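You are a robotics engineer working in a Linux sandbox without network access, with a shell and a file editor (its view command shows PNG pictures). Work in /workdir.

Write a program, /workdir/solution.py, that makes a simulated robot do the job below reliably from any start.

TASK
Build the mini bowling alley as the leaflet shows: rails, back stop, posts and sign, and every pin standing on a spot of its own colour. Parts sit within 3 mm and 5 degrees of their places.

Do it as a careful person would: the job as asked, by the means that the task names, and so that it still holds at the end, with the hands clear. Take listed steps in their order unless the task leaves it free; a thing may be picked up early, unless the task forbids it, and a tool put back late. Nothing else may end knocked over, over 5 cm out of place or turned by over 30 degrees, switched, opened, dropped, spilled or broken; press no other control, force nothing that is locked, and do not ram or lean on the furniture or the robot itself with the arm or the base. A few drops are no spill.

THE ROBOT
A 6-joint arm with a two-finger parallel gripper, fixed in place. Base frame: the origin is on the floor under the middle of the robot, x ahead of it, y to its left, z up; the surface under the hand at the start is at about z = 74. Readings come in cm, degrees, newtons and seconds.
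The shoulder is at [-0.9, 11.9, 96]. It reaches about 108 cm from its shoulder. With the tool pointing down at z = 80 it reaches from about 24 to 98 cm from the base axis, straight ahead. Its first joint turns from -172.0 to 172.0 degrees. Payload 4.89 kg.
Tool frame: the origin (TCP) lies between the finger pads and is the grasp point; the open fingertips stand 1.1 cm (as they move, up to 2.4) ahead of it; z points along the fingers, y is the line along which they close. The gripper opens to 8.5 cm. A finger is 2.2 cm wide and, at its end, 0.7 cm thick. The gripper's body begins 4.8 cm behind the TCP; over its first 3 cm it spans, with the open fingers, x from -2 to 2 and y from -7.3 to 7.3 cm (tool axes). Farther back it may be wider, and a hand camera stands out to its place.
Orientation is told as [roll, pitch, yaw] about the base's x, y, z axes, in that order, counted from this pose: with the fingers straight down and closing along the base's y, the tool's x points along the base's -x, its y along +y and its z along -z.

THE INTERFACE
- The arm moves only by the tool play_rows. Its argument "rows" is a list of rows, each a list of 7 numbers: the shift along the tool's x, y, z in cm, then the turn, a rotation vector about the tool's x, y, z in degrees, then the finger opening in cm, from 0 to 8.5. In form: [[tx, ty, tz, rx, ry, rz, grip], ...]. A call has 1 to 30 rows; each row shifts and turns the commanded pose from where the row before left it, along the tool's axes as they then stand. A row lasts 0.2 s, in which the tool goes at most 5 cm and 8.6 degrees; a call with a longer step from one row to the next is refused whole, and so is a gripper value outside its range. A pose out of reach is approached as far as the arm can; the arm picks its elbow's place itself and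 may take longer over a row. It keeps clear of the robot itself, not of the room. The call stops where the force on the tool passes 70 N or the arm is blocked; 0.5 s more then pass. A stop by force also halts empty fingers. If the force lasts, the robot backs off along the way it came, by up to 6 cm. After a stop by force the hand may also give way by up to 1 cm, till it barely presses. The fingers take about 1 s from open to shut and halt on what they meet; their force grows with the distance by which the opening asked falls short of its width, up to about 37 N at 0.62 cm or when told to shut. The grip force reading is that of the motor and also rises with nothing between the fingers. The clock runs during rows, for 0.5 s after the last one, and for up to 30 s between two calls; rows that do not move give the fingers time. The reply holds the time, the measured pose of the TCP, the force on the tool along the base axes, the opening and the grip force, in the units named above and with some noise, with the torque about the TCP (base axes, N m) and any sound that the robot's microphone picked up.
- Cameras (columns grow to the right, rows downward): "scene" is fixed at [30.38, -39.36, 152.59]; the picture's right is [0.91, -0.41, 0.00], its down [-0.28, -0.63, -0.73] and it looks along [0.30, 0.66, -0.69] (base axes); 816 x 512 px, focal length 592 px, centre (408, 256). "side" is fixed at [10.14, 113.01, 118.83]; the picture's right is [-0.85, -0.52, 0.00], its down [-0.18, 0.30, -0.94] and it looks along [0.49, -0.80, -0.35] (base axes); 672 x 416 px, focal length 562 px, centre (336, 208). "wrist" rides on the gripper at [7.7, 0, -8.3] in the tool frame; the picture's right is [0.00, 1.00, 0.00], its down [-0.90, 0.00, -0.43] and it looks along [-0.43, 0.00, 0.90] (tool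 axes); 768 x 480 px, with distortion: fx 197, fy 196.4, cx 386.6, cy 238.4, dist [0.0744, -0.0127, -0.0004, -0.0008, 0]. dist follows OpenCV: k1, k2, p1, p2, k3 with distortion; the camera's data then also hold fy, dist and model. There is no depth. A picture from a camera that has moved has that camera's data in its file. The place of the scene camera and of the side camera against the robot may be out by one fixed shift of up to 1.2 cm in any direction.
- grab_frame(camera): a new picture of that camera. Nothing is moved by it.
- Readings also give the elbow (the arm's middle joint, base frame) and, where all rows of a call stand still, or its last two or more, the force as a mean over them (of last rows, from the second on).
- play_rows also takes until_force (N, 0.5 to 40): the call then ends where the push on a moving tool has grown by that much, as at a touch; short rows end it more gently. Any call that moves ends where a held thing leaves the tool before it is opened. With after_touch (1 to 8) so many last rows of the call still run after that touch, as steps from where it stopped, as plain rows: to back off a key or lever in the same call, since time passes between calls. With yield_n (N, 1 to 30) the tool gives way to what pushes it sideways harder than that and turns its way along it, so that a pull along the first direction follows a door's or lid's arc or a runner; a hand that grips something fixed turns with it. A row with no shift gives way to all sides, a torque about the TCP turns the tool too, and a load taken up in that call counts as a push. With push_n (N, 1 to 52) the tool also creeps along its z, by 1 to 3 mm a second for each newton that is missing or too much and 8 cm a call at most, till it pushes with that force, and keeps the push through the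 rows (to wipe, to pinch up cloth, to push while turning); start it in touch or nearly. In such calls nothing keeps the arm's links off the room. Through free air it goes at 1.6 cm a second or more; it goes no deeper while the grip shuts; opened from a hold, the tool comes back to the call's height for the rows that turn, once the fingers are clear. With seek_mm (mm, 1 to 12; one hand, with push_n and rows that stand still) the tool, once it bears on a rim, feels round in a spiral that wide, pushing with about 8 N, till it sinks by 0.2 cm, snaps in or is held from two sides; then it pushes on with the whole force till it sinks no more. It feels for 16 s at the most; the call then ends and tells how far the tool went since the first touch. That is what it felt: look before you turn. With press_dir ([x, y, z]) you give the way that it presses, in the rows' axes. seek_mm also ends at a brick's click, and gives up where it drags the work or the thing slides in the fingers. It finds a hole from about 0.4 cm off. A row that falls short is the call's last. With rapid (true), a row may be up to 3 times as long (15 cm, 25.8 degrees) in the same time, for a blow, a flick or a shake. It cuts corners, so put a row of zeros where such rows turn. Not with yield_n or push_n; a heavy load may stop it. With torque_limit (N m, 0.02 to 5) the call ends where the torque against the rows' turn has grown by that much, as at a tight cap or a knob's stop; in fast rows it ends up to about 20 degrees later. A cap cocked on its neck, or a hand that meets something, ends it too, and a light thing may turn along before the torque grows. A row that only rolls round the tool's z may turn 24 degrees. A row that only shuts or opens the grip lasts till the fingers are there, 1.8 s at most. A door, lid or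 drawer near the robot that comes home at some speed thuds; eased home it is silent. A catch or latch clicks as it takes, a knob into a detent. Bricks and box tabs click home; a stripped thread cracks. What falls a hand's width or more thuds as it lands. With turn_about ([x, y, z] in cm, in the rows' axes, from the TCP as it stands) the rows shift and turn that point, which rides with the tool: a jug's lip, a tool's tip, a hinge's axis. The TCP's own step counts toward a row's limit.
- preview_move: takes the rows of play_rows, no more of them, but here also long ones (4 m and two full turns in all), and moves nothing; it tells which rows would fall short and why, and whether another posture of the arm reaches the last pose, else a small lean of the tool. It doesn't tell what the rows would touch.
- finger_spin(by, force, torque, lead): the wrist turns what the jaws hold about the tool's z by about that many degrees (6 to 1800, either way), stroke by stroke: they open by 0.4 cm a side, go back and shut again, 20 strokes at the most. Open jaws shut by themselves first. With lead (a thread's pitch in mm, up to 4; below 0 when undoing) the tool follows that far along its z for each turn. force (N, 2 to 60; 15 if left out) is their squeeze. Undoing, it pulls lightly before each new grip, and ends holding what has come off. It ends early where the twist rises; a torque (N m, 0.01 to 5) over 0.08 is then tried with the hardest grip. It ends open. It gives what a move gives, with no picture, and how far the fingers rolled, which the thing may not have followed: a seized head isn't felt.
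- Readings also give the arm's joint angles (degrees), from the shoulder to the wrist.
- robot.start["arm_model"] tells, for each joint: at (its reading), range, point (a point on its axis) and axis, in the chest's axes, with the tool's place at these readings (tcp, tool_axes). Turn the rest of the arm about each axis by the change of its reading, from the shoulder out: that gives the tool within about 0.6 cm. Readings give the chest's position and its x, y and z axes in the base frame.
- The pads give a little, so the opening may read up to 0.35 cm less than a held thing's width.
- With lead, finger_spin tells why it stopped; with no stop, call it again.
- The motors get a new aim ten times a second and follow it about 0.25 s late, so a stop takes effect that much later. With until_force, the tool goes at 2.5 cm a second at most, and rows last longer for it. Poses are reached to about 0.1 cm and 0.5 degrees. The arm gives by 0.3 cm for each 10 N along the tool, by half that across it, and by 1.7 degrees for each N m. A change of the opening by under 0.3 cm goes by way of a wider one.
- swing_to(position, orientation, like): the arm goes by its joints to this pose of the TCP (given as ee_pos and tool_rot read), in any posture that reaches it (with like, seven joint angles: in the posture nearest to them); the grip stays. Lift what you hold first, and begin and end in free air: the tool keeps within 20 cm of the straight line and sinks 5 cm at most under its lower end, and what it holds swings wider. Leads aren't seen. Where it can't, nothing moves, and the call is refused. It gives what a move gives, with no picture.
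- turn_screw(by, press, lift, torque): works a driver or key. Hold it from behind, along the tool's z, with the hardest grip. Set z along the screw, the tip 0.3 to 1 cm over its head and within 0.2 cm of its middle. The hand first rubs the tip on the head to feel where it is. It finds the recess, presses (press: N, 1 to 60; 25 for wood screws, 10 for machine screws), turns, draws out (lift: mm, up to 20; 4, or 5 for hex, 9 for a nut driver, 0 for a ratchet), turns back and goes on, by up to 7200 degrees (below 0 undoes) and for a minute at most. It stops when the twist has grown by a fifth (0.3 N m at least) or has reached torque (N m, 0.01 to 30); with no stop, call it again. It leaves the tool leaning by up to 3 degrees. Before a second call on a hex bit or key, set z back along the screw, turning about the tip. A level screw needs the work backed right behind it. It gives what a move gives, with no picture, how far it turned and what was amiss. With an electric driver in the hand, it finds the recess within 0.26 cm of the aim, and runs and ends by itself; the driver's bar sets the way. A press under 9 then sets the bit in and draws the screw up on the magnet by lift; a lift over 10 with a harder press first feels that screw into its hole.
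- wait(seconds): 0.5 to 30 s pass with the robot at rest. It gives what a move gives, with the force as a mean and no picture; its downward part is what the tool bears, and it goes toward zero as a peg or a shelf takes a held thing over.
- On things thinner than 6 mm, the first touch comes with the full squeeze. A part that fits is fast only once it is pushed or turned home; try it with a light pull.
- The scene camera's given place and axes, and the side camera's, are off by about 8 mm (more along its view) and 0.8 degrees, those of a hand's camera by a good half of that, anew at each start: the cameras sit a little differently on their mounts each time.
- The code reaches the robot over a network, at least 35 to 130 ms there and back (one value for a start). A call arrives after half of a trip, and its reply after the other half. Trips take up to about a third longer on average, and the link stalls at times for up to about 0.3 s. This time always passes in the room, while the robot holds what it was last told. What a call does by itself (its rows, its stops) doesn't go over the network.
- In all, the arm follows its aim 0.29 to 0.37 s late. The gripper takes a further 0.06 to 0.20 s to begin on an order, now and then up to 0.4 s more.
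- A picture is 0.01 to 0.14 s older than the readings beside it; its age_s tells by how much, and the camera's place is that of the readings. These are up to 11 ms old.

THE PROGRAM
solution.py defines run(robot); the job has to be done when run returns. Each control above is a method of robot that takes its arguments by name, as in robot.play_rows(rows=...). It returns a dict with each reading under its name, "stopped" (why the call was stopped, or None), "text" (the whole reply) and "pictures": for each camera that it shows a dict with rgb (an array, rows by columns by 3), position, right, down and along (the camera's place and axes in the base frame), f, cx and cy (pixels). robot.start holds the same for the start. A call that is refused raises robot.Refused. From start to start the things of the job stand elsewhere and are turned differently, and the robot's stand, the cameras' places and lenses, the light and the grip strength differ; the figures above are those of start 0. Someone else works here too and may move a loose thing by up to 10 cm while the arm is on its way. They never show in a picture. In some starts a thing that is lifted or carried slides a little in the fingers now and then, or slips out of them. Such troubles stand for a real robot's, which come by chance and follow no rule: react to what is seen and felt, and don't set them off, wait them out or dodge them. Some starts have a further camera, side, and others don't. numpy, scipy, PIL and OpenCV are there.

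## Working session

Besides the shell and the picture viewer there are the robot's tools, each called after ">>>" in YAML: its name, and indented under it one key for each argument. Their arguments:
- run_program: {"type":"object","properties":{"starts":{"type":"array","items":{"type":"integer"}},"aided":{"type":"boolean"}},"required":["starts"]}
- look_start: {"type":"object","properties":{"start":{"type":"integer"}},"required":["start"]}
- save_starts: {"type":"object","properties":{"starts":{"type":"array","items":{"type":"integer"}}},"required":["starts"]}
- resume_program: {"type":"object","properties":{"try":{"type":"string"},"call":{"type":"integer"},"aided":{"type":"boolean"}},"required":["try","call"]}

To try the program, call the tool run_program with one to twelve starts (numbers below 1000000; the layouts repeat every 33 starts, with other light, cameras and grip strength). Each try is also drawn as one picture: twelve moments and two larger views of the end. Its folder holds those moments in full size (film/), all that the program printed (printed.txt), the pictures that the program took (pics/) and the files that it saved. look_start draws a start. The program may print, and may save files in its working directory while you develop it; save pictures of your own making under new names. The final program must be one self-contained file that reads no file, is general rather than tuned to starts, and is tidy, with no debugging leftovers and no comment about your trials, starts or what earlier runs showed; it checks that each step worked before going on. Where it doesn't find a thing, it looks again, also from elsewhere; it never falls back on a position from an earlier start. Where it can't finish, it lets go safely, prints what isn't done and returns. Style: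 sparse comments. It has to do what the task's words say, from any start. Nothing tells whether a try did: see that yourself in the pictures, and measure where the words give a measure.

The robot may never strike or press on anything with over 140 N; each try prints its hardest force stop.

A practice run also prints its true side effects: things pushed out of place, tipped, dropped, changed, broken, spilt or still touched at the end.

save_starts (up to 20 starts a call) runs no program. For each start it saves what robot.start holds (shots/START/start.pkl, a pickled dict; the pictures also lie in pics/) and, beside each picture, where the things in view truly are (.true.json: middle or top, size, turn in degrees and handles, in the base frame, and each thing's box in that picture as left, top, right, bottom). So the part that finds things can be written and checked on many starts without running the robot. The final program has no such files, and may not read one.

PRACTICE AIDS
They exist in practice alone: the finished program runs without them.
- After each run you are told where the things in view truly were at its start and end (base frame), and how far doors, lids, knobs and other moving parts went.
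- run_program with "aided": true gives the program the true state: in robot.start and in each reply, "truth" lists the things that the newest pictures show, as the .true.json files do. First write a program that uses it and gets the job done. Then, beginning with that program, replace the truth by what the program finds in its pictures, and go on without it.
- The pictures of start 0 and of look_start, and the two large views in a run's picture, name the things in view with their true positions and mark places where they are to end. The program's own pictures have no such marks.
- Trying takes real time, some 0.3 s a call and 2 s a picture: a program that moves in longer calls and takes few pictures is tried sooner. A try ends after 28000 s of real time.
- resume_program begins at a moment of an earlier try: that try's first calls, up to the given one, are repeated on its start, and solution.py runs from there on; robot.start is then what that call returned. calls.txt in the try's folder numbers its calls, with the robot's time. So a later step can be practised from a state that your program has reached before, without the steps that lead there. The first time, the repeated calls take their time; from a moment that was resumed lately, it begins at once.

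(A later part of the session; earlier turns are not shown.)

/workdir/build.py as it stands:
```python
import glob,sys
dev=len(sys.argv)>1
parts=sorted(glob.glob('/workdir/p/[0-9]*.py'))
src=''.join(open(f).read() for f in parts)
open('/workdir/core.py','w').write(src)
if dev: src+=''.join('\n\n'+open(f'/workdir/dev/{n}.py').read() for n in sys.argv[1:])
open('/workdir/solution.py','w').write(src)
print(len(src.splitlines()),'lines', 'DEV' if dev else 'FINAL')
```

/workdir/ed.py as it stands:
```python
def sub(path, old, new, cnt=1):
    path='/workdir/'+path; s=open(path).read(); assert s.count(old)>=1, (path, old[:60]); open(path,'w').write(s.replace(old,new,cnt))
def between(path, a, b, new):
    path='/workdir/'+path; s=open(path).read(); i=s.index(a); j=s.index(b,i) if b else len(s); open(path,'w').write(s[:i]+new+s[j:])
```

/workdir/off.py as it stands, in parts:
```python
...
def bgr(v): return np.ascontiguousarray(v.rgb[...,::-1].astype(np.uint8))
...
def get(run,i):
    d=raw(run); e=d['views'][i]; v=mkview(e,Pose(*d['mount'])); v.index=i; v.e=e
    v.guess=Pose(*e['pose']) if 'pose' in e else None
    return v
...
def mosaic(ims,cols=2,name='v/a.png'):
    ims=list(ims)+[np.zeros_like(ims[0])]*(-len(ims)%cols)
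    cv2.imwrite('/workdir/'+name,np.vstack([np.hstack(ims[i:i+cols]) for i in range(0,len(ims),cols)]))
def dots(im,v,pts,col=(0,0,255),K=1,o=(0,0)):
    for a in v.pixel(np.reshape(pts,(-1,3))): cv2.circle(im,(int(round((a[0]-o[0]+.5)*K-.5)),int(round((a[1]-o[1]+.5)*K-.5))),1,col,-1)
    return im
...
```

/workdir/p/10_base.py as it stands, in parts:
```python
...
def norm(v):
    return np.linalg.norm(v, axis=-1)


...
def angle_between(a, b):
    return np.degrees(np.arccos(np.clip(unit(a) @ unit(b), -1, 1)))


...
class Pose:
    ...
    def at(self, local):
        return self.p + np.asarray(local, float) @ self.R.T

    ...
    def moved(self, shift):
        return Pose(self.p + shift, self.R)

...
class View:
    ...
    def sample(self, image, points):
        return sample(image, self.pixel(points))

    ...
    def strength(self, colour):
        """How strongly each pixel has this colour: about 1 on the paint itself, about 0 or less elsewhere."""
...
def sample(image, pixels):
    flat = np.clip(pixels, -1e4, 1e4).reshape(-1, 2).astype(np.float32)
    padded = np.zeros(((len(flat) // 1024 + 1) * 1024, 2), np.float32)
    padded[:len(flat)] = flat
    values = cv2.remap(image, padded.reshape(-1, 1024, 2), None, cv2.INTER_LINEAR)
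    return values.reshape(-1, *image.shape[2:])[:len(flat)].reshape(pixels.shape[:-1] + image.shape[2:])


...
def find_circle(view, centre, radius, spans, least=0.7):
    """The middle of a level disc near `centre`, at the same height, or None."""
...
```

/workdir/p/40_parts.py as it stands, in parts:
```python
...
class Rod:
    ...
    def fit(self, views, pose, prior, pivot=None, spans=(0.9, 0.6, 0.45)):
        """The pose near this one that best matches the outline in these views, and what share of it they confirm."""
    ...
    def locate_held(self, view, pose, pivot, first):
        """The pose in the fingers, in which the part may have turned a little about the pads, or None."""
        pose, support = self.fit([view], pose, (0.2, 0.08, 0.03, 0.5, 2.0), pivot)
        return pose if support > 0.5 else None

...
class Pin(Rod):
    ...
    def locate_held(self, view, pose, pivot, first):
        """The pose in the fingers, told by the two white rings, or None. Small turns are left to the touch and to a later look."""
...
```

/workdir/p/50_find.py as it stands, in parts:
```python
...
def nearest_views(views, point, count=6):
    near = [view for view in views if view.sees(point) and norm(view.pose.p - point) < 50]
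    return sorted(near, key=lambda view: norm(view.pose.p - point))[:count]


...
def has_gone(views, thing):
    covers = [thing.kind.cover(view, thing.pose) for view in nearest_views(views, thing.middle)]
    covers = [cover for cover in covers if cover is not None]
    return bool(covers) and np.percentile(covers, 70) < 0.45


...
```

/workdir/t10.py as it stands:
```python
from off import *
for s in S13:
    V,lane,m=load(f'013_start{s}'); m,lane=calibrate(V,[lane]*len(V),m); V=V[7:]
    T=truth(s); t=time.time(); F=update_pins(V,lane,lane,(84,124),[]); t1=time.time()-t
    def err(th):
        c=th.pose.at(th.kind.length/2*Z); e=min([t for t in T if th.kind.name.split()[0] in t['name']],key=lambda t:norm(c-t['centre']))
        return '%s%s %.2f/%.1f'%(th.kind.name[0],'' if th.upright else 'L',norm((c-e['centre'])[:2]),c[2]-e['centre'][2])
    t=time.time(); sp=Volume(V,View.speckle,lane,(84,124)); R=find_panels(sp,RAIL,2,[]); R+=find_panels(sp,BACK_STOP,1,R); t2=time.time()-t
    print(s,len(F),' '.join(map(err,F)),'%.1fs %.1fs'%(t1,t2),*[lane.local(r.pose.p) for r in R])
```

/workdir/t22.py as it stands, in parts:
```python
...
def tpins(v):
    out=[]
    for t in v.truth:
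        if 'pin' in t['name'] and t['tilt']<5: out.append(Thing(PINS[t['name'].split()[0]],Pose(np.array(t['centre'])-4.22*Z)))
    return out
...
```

```bash
cd /workdir && cat dev/trace.py dev/log.py lg.sh off.py t25.py t22.py
```

```text
import functools as _ft, traceback as _tb
T0 = _time.time(); CALLS = [0]; NOW = [0]; TRUTH = [None]; JOB = []
def say(*a): print('[%d c%d p%d]' % (_time.time() - T0, CALLS[0], len(LOG)), *a)
class Abort(BaseException): pass
LIMIT = [750, 3]
class _Count:
    def __init__(s, r): s.r = r; s.start = r.start; s.Refused = r.Refused
    def __getattr__(s, n):
        f = getattr(s.r, n)
        def g(**k):
            if CALLS[0] > LIMIT[0]: raise Abort('call limit')
            CALLS[0] += 1; rep = f(**k); TRUTH[0] = rep.get('truth') or TRUTH[0]; return rep
        return g
def true_of(kind, pose):
    if not TRUTH[0]: return ''
    mid = pose.at(kind.length / 2 * Z) if isinstance(kind, Rod) else pose.at(kind.top_line[:, 1].max() / 2 * Z)
    key = {'post': 'post', 'rail': 'rail', 'back stop': 'back', 'sign': 'sign'}.get(kind.name, kind.name.split()[0])
    c = [t for t in TRUTH[0] if key in t['name']]
    if not c: return 'not in truth'
    t = min(c, key=lambda t: norm(mid - t['centre']))
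    yaw = '' if isinstance(kind, Rod) else ' dyaw %.1f' % ((bearing(pose.x) - t['yaw'] + 90) % 180 - 90)
    return 'e%s t%.1f/%s%s' % ((mid - t['centre']) @ JOB[0].lane.R, angle_between(pose.z, Z), t['tilt'], yaw)
def _wrap(cls, name, after=None, before=None):
    f = getattr(cls, name)
    @_ft.wraps(f)
    def g(self, *a, **k):
        old = TAG[0]; TAG[0] = name
        pre = before(self, *a, **k) if before else None
        try: r = f(self, *a, **k)
        finally: TAG[0] = old
        if after: after(self, r, pre, *a, **k)
        return r
    setattr(cls, name, g)
def _loc(j, p): return j.lane.local(p)
def _gr(j): return j.grip
def _note(**k): LOG[-1].update(k)
def _P(p): return (p.p, p.R)
def _load(j, r, g0):
    d = g0 @ j.grip.inverse()
    _note(kind=j.held.kind.name, pose=_P(j.arm.pose @ g0.inverse()), pivot=g0.at(PAD), first=j.first_sight[0].index, first_pose=_P(j.first_sight[1]))
    say('load', j.held.kind.name, 'None' if g0 is j.grip else 'd %s %s' % (d.p, rotvec_of(d.R)), 'at', _loc(j, r.p), true_of(j.held.kind, r))
_wrap(Job, 'look_at_load', _load, _gr)
_wrap(Job, 'look_at_panel', lambda j, r, pre, t: say('panel', t.kind.name, r, _loc(j, t.pose.p), 'yaw %.1f' % (bearing(t.pose.x) - bearing(j.lane.x)), true_of(t.kind, t.pose)))
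_locate = Panel.locate
def _ploc(k, views, pose): LOG[views[-1].index].update(kind=k.name, pose=_P(pose), views=[v.index for v in views]); return _locate(k, views, pose)
Panel.locate = _ploc
_wrap(Job, 'take', None, lambda j, t, tool, back, lift: (_note(kind=t.kind.name, pose=_P(t.pose)) if isinstance(t.kind, Rod) else 0, say("take", t.kind.name, _loc(j, t.pose.p), 'tilt %.0f' % angle_between(tool.z, -t.pose.z), 'open', j.arm.grip, true_of(t.kind, t.pose))))
_wrap(Job, 'lower', lambda j, r, pre, *a, **k: say('lower short %.2f' % r, 'F', j.arm.force @ j.lane.R, (j.arm.stopped or '')[:12]))
_wrap(Arm, 'feel_for_gap', lambda a, r, p0, *x: say('seek', (a.pose.p - p0.p) @ JOB[0].lane.R, a.stopped), lambda a, *x: a.pose)
_wrap(Job, 'take_stock', lambda j, r, pre, v: say('stock', ' '.join(t.kind.name[:2] + ('' if t.upright else 'L') + ('*' if t.place else '') for t in j.things)))
_wrap(Job, 'look_at_pins', lambda j, r, pre, v: say('pins', ' '.join('%s%s%s(%.2f,%.2f)' % (t.kind.name[0], '' if t.upright else 'L', '*' if t.place else '', *(_loc(j, t.pose.p) - (t.place.pose.p if t.place else 0))[:2]) for t in j.things if t.kind in PINS.values())))
_wrap(Room, 'follow_lane', lambda j, r, l0, v: l0 is not j.lane and say('lane moved', l0.local(j.lane.p), '%.2f' % (bearing(j.lane.x) - bearing(l0.x))), lambda j, v: j.lane)
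_wrap(Job, 'look_at_post', lambda j, r, pre, t: say('post', true_of(t.kind, t.pose)))
_wrap(Job, 'sweep'); _wrap(Job, 'take_rod'); _wrap(Job, 'set_pin'); _wrap(Job, 'find_lane', lambda j, r, pre: say('lane', j.lane.p, '%.2f' % bearing(j.lane.x)))
def _lg(j):
    say('let_go'); LIMIT[1] -= 1
    if LIMIT[1] < 0: raise Abort('troubles')
_wrap(Job, 'let_go', None, _lg)
def _panel_pre(j, t): return t.pose

_init = Job.__init__
def _ji(self, robot): _init(self, robot); JOB.append(self)
Job.__init__ = _ji
_run = run
def run(robot):
    try: _run(_Count(robot))
    except Abort as a: say('ABORT', a)
    except Exception: print(_tb.format_exc())
    finally:
        j = JOB[0]
        if j.lane: dump(lane=_P(j.lane), mount=_P(j.arm.mount))
        say('end')
import pickle as _pickle, time as _time
np.set_printoptions(suppress=True, precision=2, linewidth=220)
LOG = []
_picture = Arm.picture
def _logged_picture(self):
    grab = self.robot.grab_frame
    box = {}
    class Proxy:
        def grab_frame(s, camera):
            box['rep'] = grab(camera=camera); return box['rep']
    robot, self.robot = self.robot, Proxy()
    try: view = _picture(self)
    finally: self.robot = robot
    pic = dict(box['rep']['pictures']['wrist']); pic['rgb'] = cv2.imencode('.png', pic['rgb'])[1]
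    LOG.append(dict(pic=pic, tool=(self.pose.p, self.pose.R), opening=self.opening, mount=(self.mount.p, self.mount.R), truth=box['rep'].get('truth'), tag=TAG[0]))
    view.index = len(LOG) - 1
    return view
TAG = ['']
Arm.picture = _logged_picture
def dump(**extra): _pickle.dump(dict(views=LOG, **extra), open('log.pkl', 'wb'))
#!/bin/bash
sed 's/array//g; s/stopped in row 5: it sank.*/sank/; s/stopped in r$/S/; s/  */ /g; s/\[ /[/g; s/ \]/]/g' runs/$1/printed.txt | cut -c1-${W:-125} | sed -n "${2:-1,999}p"
from core import *
from common import *
import time,glob
np.set_printoptions(suppress=True,precision=2,linewidth=220)
def mkview(e,mount):
    pic=dict(e['pic']); pic['rgb']=cv2.imdecode(pic['rgb'],1)
    class R:
        def grab_frame(s,camera): return {'pictures':{'wrist':pic}}
    a=Arm.__new__(Arm); a.robot=R(); a.pose=Pose(*e['tool']); a.opening=e['opening']; a.mount=mount
    v=a.picture(); v.tag=e['tag']; v.truth=e['truth']; v.opening=e['opening']; return v
def load(run,tags=None,idx=None):
    d=pickle.load(open(f'/workdir/runs/{run}/log.pkl','rb')); m=Pose(*d['mount'])
    V=[]
    for i,e in enumerate(d['views']):
        if (tags is None or any(e['tag'].startswith(t) for t in tags)) and (idx is None or i in idx): V.append(mkview(e,m)); V[-1].index=i
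    return V,Pose(*d['lane']),m
def bgr(v): return np.ascontiguousarray(v.rgb[...,::-1].astype(np.uint8))
S13=[2,4,8,9,13,20,25,28]
_D={}
def raw(run):
    if run not in _D: _D[run]=pickle.load(open(f'/workdir/runs/{run}/log.pkl','rb'))
    return _D[run]
def get(run,i):
    d=raw(run); e=d['views'][i]; v=mkview(e,Pose(*d['mount'])); v.index=i; v.e=e
    v.guess=Pose(*e['pose']) if 'pose' in e else None
    return v
def tagged(run,tag,kind=''):
    return [i for i,e in enumerate(raw(run)['views']) if e['tag']==tag and kind in e.get('kind','')]
def mosaic(ims,cols=2,name='v/a.png'):
    ims=list(ims)+[np.zeros_like(ims[0])]*(-len(ims)%cols)
    cv2.imwrite('/workdir/'+name,np.vstack([np.hstack(ims[i:i+cols]) for i in range(0,len(ims),cols)]))
def dots(im,v,pts,col=(0,0,255),K=1,o=(0,0)):
    for a in v.pixel(np.reshape(pts,(-1,3))): cv2.circle(im,(int(round((a[0]-o[0]+.5)*K-.5)),int(round((a[1]-o[1]+.5)*K-.5))),1,col,-1)
    return im
def crop(v,x,y,w,h,K): return cv2.resize(bgr(v)[y:y+h,x:x+w],None,fx=K,fy=K,interpolation=cv2.INTER_CUBIC)
from t22 import *
rng=np.random.default_rng(0); R=[]
for run in ('016_start9','016_start12','016_start8'):
    for tag in ('take_rod','set_pin','look_at_pins','sweep'):
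        for i in tagged(run,tag)[::1 if tag in('take_rod','set_pin') else 3]:
            v=get(run,i)
            for p in tpins(v):
                top=p.pose.at(8.47*Z); d=norm(top-v.pose.p); a=angle_between(v.pose.p-top,Z)
                if not v.sees(top+1.5*heading(np.arange(0,360,45))).all() or a>60 or d>35: continue
                c=find_circle(v,top+np.r_[rng.normal(0,.15,2),0],0.87,(0.5,0.35,0.25,0.25),0.0)
                u=unit((top-v.pose.p)*[1,1,0]); e=(c-top) if c is not None else np.full(3,9.)
                R.append((d,a,e@u,e@np.cross(Z,u),*find_circle.last,float(v.sample(v.strength(p.kind.colour),top)),ROWS.index(p.kind.colour)))
R=np.array(R); np.save('caps.npy',R); print(len(R))
for lo,hi in ((0,17),(17,23),(23,28),(28,35)):
  for a0,a1 in ((0,22),(22,42),(42,60)):
    r=R[(R[:,0]>lo)&(R[:,0]<=hi)&(R[:,1]>a0)&(R[:,1]<=a1)]
    if len(r)<5: continue
    ok=(r[:,5]>0.6)&(r[:,2]<5); e=np.hypot(r[ok,2],r[ok,3])
    print(lo,a0,'n',len(r),'ok %.2f'%ok.mean(),'along %.2f±%.2f across %.2f±%.2f'%(r[ok,2].mean(),r[ok,2].std(),r[ok,3].mean(),r[ok,3].std()),'rad %.2f'%np.median(r[ok,4]),'bad',(e>0.2).sum(),'max %.2f'%e.max())
for c in range(4): r=R[R[:,7]==c]; print(ROWS[c],np.percentile(r[:,6],[1,5,50]),'ok %.2f'%np.mean((r[:,5]>.6)&(r[:,2]<5)))
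from off import *
def tpins(v):
    out=[]
    for t in v.truth:
        if 'pin' in t['name'] and t['tilt']<5: out.append(Thing(PINS[t['name'].split()[0]],Pose(np.array(t['centre'])-4.22*Z)))
    return out
if __name__=='__main__':
  for run in ('016_start9','016_start12','016_start8'):
    for tag in ('take_rod','set_pin'):
        out=[]
        for i in tagged(run,tag):
            v=get(run,i); P=tpins(v)
            if not P: continue
            line=lambda p: norm(np.cross(p.pose.at(7.9*Z)-v.tool.p,v.tool.z))
            p=min(P,key=line)
            if line(p)>1.5: continue
            pose,sup=fit_at_rest([v],p,0.05 if tag=='take_rod' else 0.01)
            gone=[(q.kind.name[0],round(float(q.kind.cover(v,q.pose)),2)) for q in P if norm(q.middle-p.middle)<16 and has_gone([v],q)]
            out.append('%d%s %.2f e%.2f%s'%(i,p.kind.name[0],sup,norm((pose.p-p.pose.p)[:2]),gone or ''))
        print(run,tag,' | '.join(out))
```

```bash
cd /workdir && cat > e1.py <<'EOF'
from ed import sub as S, between as B
S('p/10_base.py', "    find_circle.last = fit[2], np.mean(usable * (miss < 0.07))\n", "")
S('p/40_parts.py', '''    def cover(self, view, pose):''', '''    def fit_top(self, views, pose):
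        return pose, 0.0

    def cover(self, view, pose):''')
S('p/40_parts.py', '''    RINGS = np.array([2.55, 3.05, 3.45, 3.8, 4.3])
''', '''    RINGS = np.array([2.55, 3.05, 3.45, 3.8, 4.3])

    def fit_top(self, views, pose):
        """The pose of a standing pin, told by its flat top, and how well the views agree on it."""
        top, tops = pose.at((self.length - 0.03) * Z), []
        for view in views:
            found = angle_between(view.pose.p - top, Z) < 60 and find_circle(view, top, 0.885, (0.5, 0.35, 0.25, 0.25), 0.6)
            if np.ndim(found) and norm(found - top) < 0.9 and view.sample(view.strength(self.colour), found) > 0.12:
                tops.append(found)
        misses = norm(tops - np.median(tops, 0)) if tops else np.ones(1)
        if np.sum(misses < 0.15) < max(min(len(views), 2), len(tops) / 2):
            return pose, 0.0
        return pose.moved(np.mean(np.array(tops)[misses < 0.15], 0) - top), 1 - np.minimum(misses, 0.3).mean()
''')
S('p/50_find.py', '''        return thing.kind.fit(views, thing.pose, (2, 2, leeway, 5 * leeway, 5 * leeway))
''', '''        pose, support = thing.kind.fit_top(views, thing.pose)
        if not support:
            pose, support = thing.kind.fit(views, thing.pose, (2, 2, leeway, 5 * leeway, 5 * leeway))
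            return max((pose, support), thing.kind.fit_top(views, pose), key=lambda fit: fit[1])
        return pose, support
''')
S('p/50_find.py', '''    covers = [thing.kind.cover(view, thing.pose) for view in nearest_views(views, thing.middle)]
    covers = [cover for cover in covers if cover is not None]
''', '''    views = nearest_views(views, thing.middle)
    if thing.upright and thing.kind.fit_top(views, thing.pose)[1]:
        return False
    covers = [thing.kind.cover(view, thing.pose) for view in views]
    covers = [cover for cover in covers if cover is not None]
''')
EOF
python e1.py && python build.py && python t22.py && cat t10.py
```

```text
1711 lines FINALTraceback (most recent call last):
  File "/workdir/t22.py", line 18, in <module>
    gone=[(q.kind.name[0],round(float(q.kind.cover(v,q.pose)),2)) for q in P if norm(q.middle-p.middle)<16 and has_gone([v],q)]
                                                                                                               ~~~~~~~~^^^^^^^
  File "/workdir/core.py", line 921, in has_gone
    if thing.upright and thing.kind.fit_top(views, thing.pose)[1]:
                         ~~~~~~~~~~~~~~~~~~^^^^^^^^^^^^^^^^^^^
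  File "/workdir/core.py", line 685, in fit_top
    return pose.moved(np.mean(np.array(tops)[misses < 0.15], 0) - top), 1 - np.minimum(misses, 0.3).mean()
                              ~~~~~~~~~~~~~~^^^^^^^^^^^^^^^
IndexError: boolean index did not match indexed array along axis 0; size of axis is 0 but size of corresponding boolean axis is 1
```

```bash
cd /workdir && cat > e1.py <<'EOF'
from ed import sub as S, between as B
B('p/40_parts.py', '''        top, tops = pose.at((self.length - 0.03) * Z), []''', '''    def locate_held(self, view, pose, pivot, first):
        """The pose in the fingers, told by''', '''        top = pose.at((self.length - 0.03) * Z)
        found = [(view, find_circle(view, top, 0.885, (0.5, 0.35, 0.25, 0.25), least=0.6))
                 for view in views if angle_between(view.pose.p - top, Z) < 60]
        shifts = np.array([centre - top for view, centre in found if centre is not None and norm(centre - top) < 0.9
                           and view.sample(view.strength(self.colour), centre) > 0.12])
        if len(shifts) == 0:
            return pose, 0.0
        misses = norm(shifts - np.median(shifts, 0))
        if np.sum(misses < 0.15) < max(min(len(views), 2), len(shifts) / 2):
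            return pose, 0.0
        return pose.moved(shifts[misses < 0.15].mean(0)), 1 - np.minimum(misses, 0.3).mean()

''')
EOF
python e1.py && python build.py && python t22.py && cat t10.py
```

```text
1713 lines FINAL
016_start9 take_rod 116b 1.00 e0.11 | 121b 1.00 e0.07 | 124b 1.00 e0.08 | 131b 0.46 e0.06 | 134b 1.00 e0.10 | 139b 1.00 e0.11
016_start9 set_pin 123b 1.00 e0.10 | 126b 1.00 e0.10 | 133b 1.00 e0.04 | 141b 1.00 e0.05
016_start12 take_rod 75b 1.00 e0.04 | 78b 1.00 e0.04 | 85b 1.00 e0.05 | 92b 1.00 e0.06 | 99g 1.00 e0.04 | 102g 1.00 e0.13 | 109g 0.51 e0.26 | 115g 0.55 e0.02[('g', 0.35)] | 120b 1.00 e0.06 | 127b 1.00 e0.01 | 134g 1.00 e0.09 | 140g 1.00 e0.05[('g', 0.36)] | 147g 1.00 e0.07 | 154g 1.00 e0.01 | 157g 1.00 e0.11 | 164y 1.00 e0.03 | 171y 1.00 e0.06 | 178r 1.00 e0.12 | 185b 1.00 e0.02 | 192b 1.00 e0.03 | 195g 1.00 e0.03
016_start12 set_pin 77b 1.00 e0.09 | 80b 1.00 e0.07[('b', 0.08)] | 87b 1.00 e0.07 | 94b 1.00 e0.05 | 101g 1.00 e0.08 | 104g 1.00 e0.07 | 122b 1.00 e0.03 | 129b 1.00 e0.07 | 142g 0.56 e0.03 | 149g 0.34 e0.05[('g', 0.17)] | 156g 1.00 e0.09[('b', 0.33)] | 159g 1.00 e0.03 | 166y 1.00 e0.03 | 173y 1.00 e0.09 | 180r 1.00 e0.06 | 187b 1.00 e0.04[('b', 0.32), ('b', 0.25)] | 194b 1.00 e0.12
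016_start8 take_rod 81b 1.00 e0.06 | 88b 1.00 e0.11 | 95b 1.00 e0.08 | 102b 1.00 e0.09 | 107b 1.00 e0.10 | 110g 1.00 e0.06 | 113g 1.00 e0.05
016_start8 set_pin 83b 1.00 e0.09 | 90b 1.00 e0.13[('b', 0.2)] | 97b 1.00 e0.03[('b', 0.43), ('b', 0.0)] | 109b 1.00 e0.11 | 112g 1.00 e0.05 | 115g 1.00 e0.06
from off import *
for s in S13:
    V,lane,m=load(f'013_start{s}'); m,lane=calibrate(V,[lane]*len(V),m); V=V[7:]
    T=truth(s); t=time.time(); F=update_pins(V,lane,lane,(84,124),[]); t1=time.time()-t
    def err(th):
        c=th.pose.at(th.kind.length/2*Z); e=min([t for t in T if th.kind.name.split()[0] in t['name']],key=lambda t:norm(c-t['centre']))
        return '%s%s %.2f/%.1f'%(th.kind.name[0],'' if th.upright else 'L',norm((c-e['centre'])[:2]),c[2]-e['centre'][2])
    t=time.time(); sp=Volume(V,View.speckle,lane,(84,124)); R=find_panels(sp,RAIL,2,[]); R+=find_panels(sp,BACK_STOP,1,R); t2=time.time()-t
    print(s,len(F),' '.join(map(err,F)),'%.1fs %.1fs'%(t1,t2),*[lane.local(r.pose.p) for r in R])
```

```bash
cd /workdir && python t10.py; cat > t26.py <<'EOF'
from t22 import *
ims=[]
for run,i in (('016_start12',109),('016_start12',115),('016_start12',142),('016_start12',149),('016_start9',131),('016_start8',97)):
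    v=get(run,i); im=bgr(v); im[v.clear<.5]=im[v.clear<.5]*0.7
    for p in tpins(v): dots(im,v,p.pose.at(8.47*Z))
    ims.append(cv2.resize(im[120:400,220:560],None,fx=1.5,fy=1.5))
mosaic(ims,3)
EOF
python t26.py
```

```text
2 10 b 0.06/0.1 b 0.03/0.1 b 0.05/0.1 b 0.09/0.1 g 0.04/0.1 g 0.06/-0.0 g 0.06/-0.0 y 0.15/0.0 y 0.10/0.1 r 0.03/0.1 8.6s 2.8s [18.8  -0.4  -1.15] [14.8   0.4  -1.55] [  7.2  -26.8   -1.55]
4 10 b 0.09/0.1 b 0.09/0.1 b 0.05/0.2 b 0.02/0.1 g 0.03/0.1 gL 0.04/0.0 gL 0.05/0.0 y 0.00/0.1 y 0.07/0.1 r 0.11/0.1 10.4s 3.4s [18.8  -0.4  -1.16] [14.4  -0.4  -1.16] [  6.8  -26.8   -0.76]
8 10 b 0.03/0.1 b 0.07/-0.0 b 0.02/0.1 b 0.07/-0.0 g 0.04/0.1 g 0.06/0.1 gL 0.06/0.1 y 0.03/0.1 yL 0.05/-0.0 r 0.06/0.1 8.9s 3.2s [18.8  -0.4  -1.11] [14.4  -0.4  -1.11] [  7.2  -26.8   -1.51]
9 10 b 0.09/0.1 b 0.07/0.1 b 0.08/0.0 bL 0.08/0.0 g 0.07/0.0 g 0.04/0.0 g 0.06/0.0 y 0.06/0.1 yL 0.07/0.0 r 0.08/0.1 10.5s 3.6s [18.8  -0.4  -1.12] [14.4  -0.4  -1.12] [  7.2  -26.8   -1.52]
13 10 b 0.10/0.1 b 0.13/0.0 b 0.09/0.1 b 0.10/0.1 g 0.05/0.0 g 0.20/-0.1 gL 0.06/-0.1 y 0.04/0.1 y 0.04/0.1 r 0.06/0.0 10.0s 3.2s [14.8  -0.4  -1.45] [18.8  -0.4  -1.05] [  7.6  -26.8   -0.65]
20 10 b 0.04/0.1 b 0.03/0.1 b 0.03/0.0 b 0.03/0.1 g 0.03/0.0 g 0.14/0.2 gL 0.07/-0.1 y 0.01/0.1 y 0.05/0.1 r 0.04/0.1 7.6s 3.0s [18.8  -0.4  -1.15] [14.4  -0.4  -1.15] [  7.2  -26.8   -1.55]
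25 10 b 0.07/-0.0 b 0.05/0.1 b 0.02/0.0 bL 0.05/0.1 g 0.03/0.1 g 0.14/-0.1 gL 0.02/-0.1 y 0.04/0.1 y 0.06/0.1 r 0.07/0.1 7.1s 3.5s [18.8 -0.4 -1.1] [14.4 -0.4 -1.1] [  7.2 -26.8  -1.5]
28 10 b 0.14/-0.1 b 0.09/0.1 b 0.09/0.1 b 0.06/0.1 g 0.10/-0.0 g 0.06/0.0 gL 0.07/-0.0 y 0.12/-0.1 y 0.05/0.1 r 0.02/0.1 8.0s 3.0s [14.4  -0.4  -1.06] [18.8  -0.4  -1.06] [  7.6  -26.8   -0.66]
```

View /workdir/v/a.png

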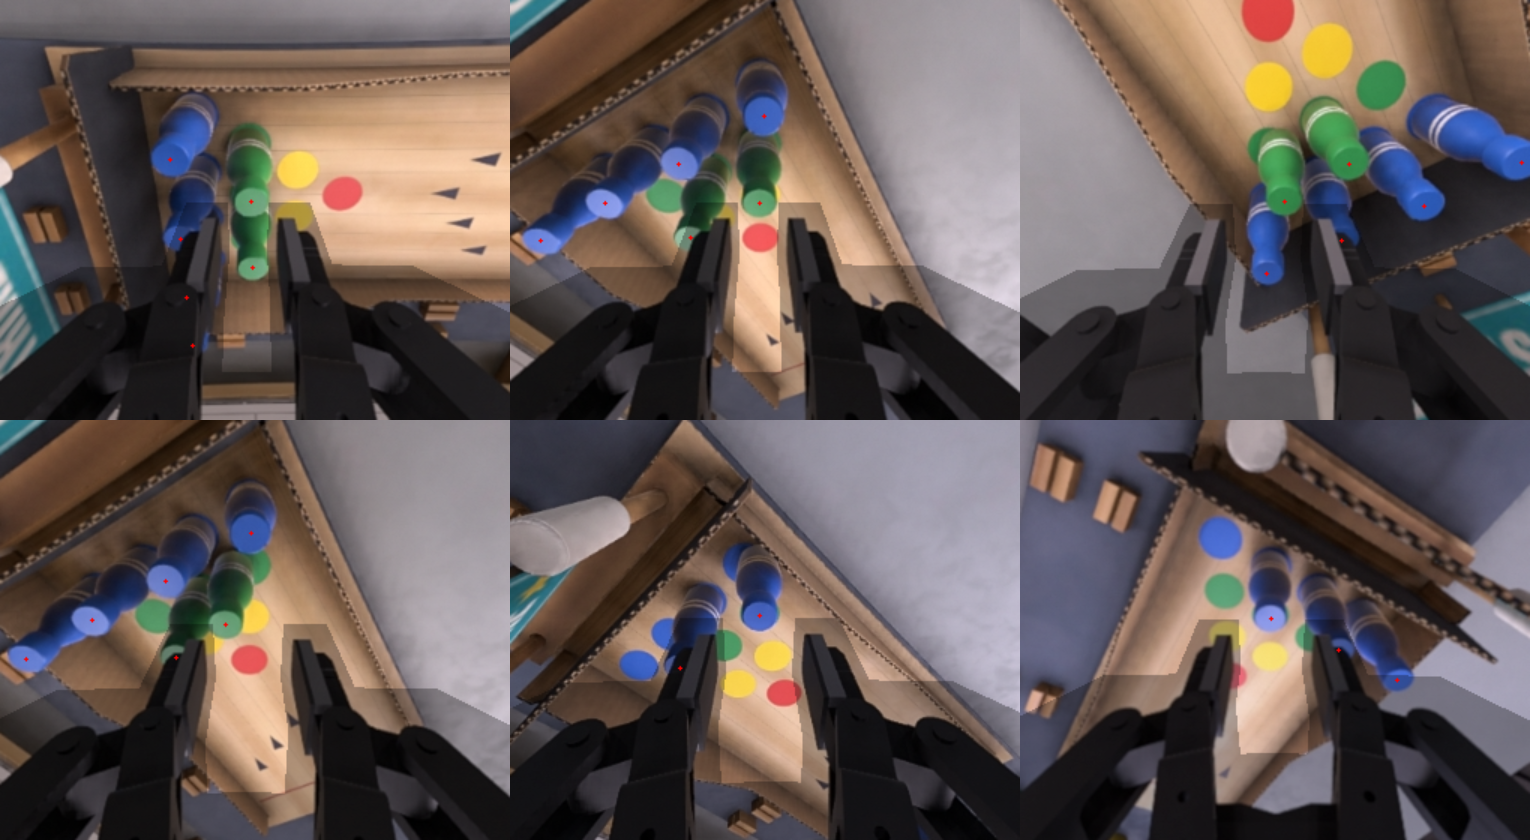

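```bash
cd /workdir && cat > e1.py <<'EOF'
from ed import sub as S, between as B
S('p/50_find.py', "def has_gone(views, thing):", "def has_gone(views, thing, least=0.45):")
S('p/50_find.py', "np.percentile(covers, 70) < 0.45", "np.percentile(covers, 70) < least")
S('p/70_job.py', "any(has_gone([view], thing) for thing in near)", "any(has_gone([view], thing, 0.25) for thing in near)")
EOF
python e1.py && python build.py log trace
```

```text
1809 lines DEV
```

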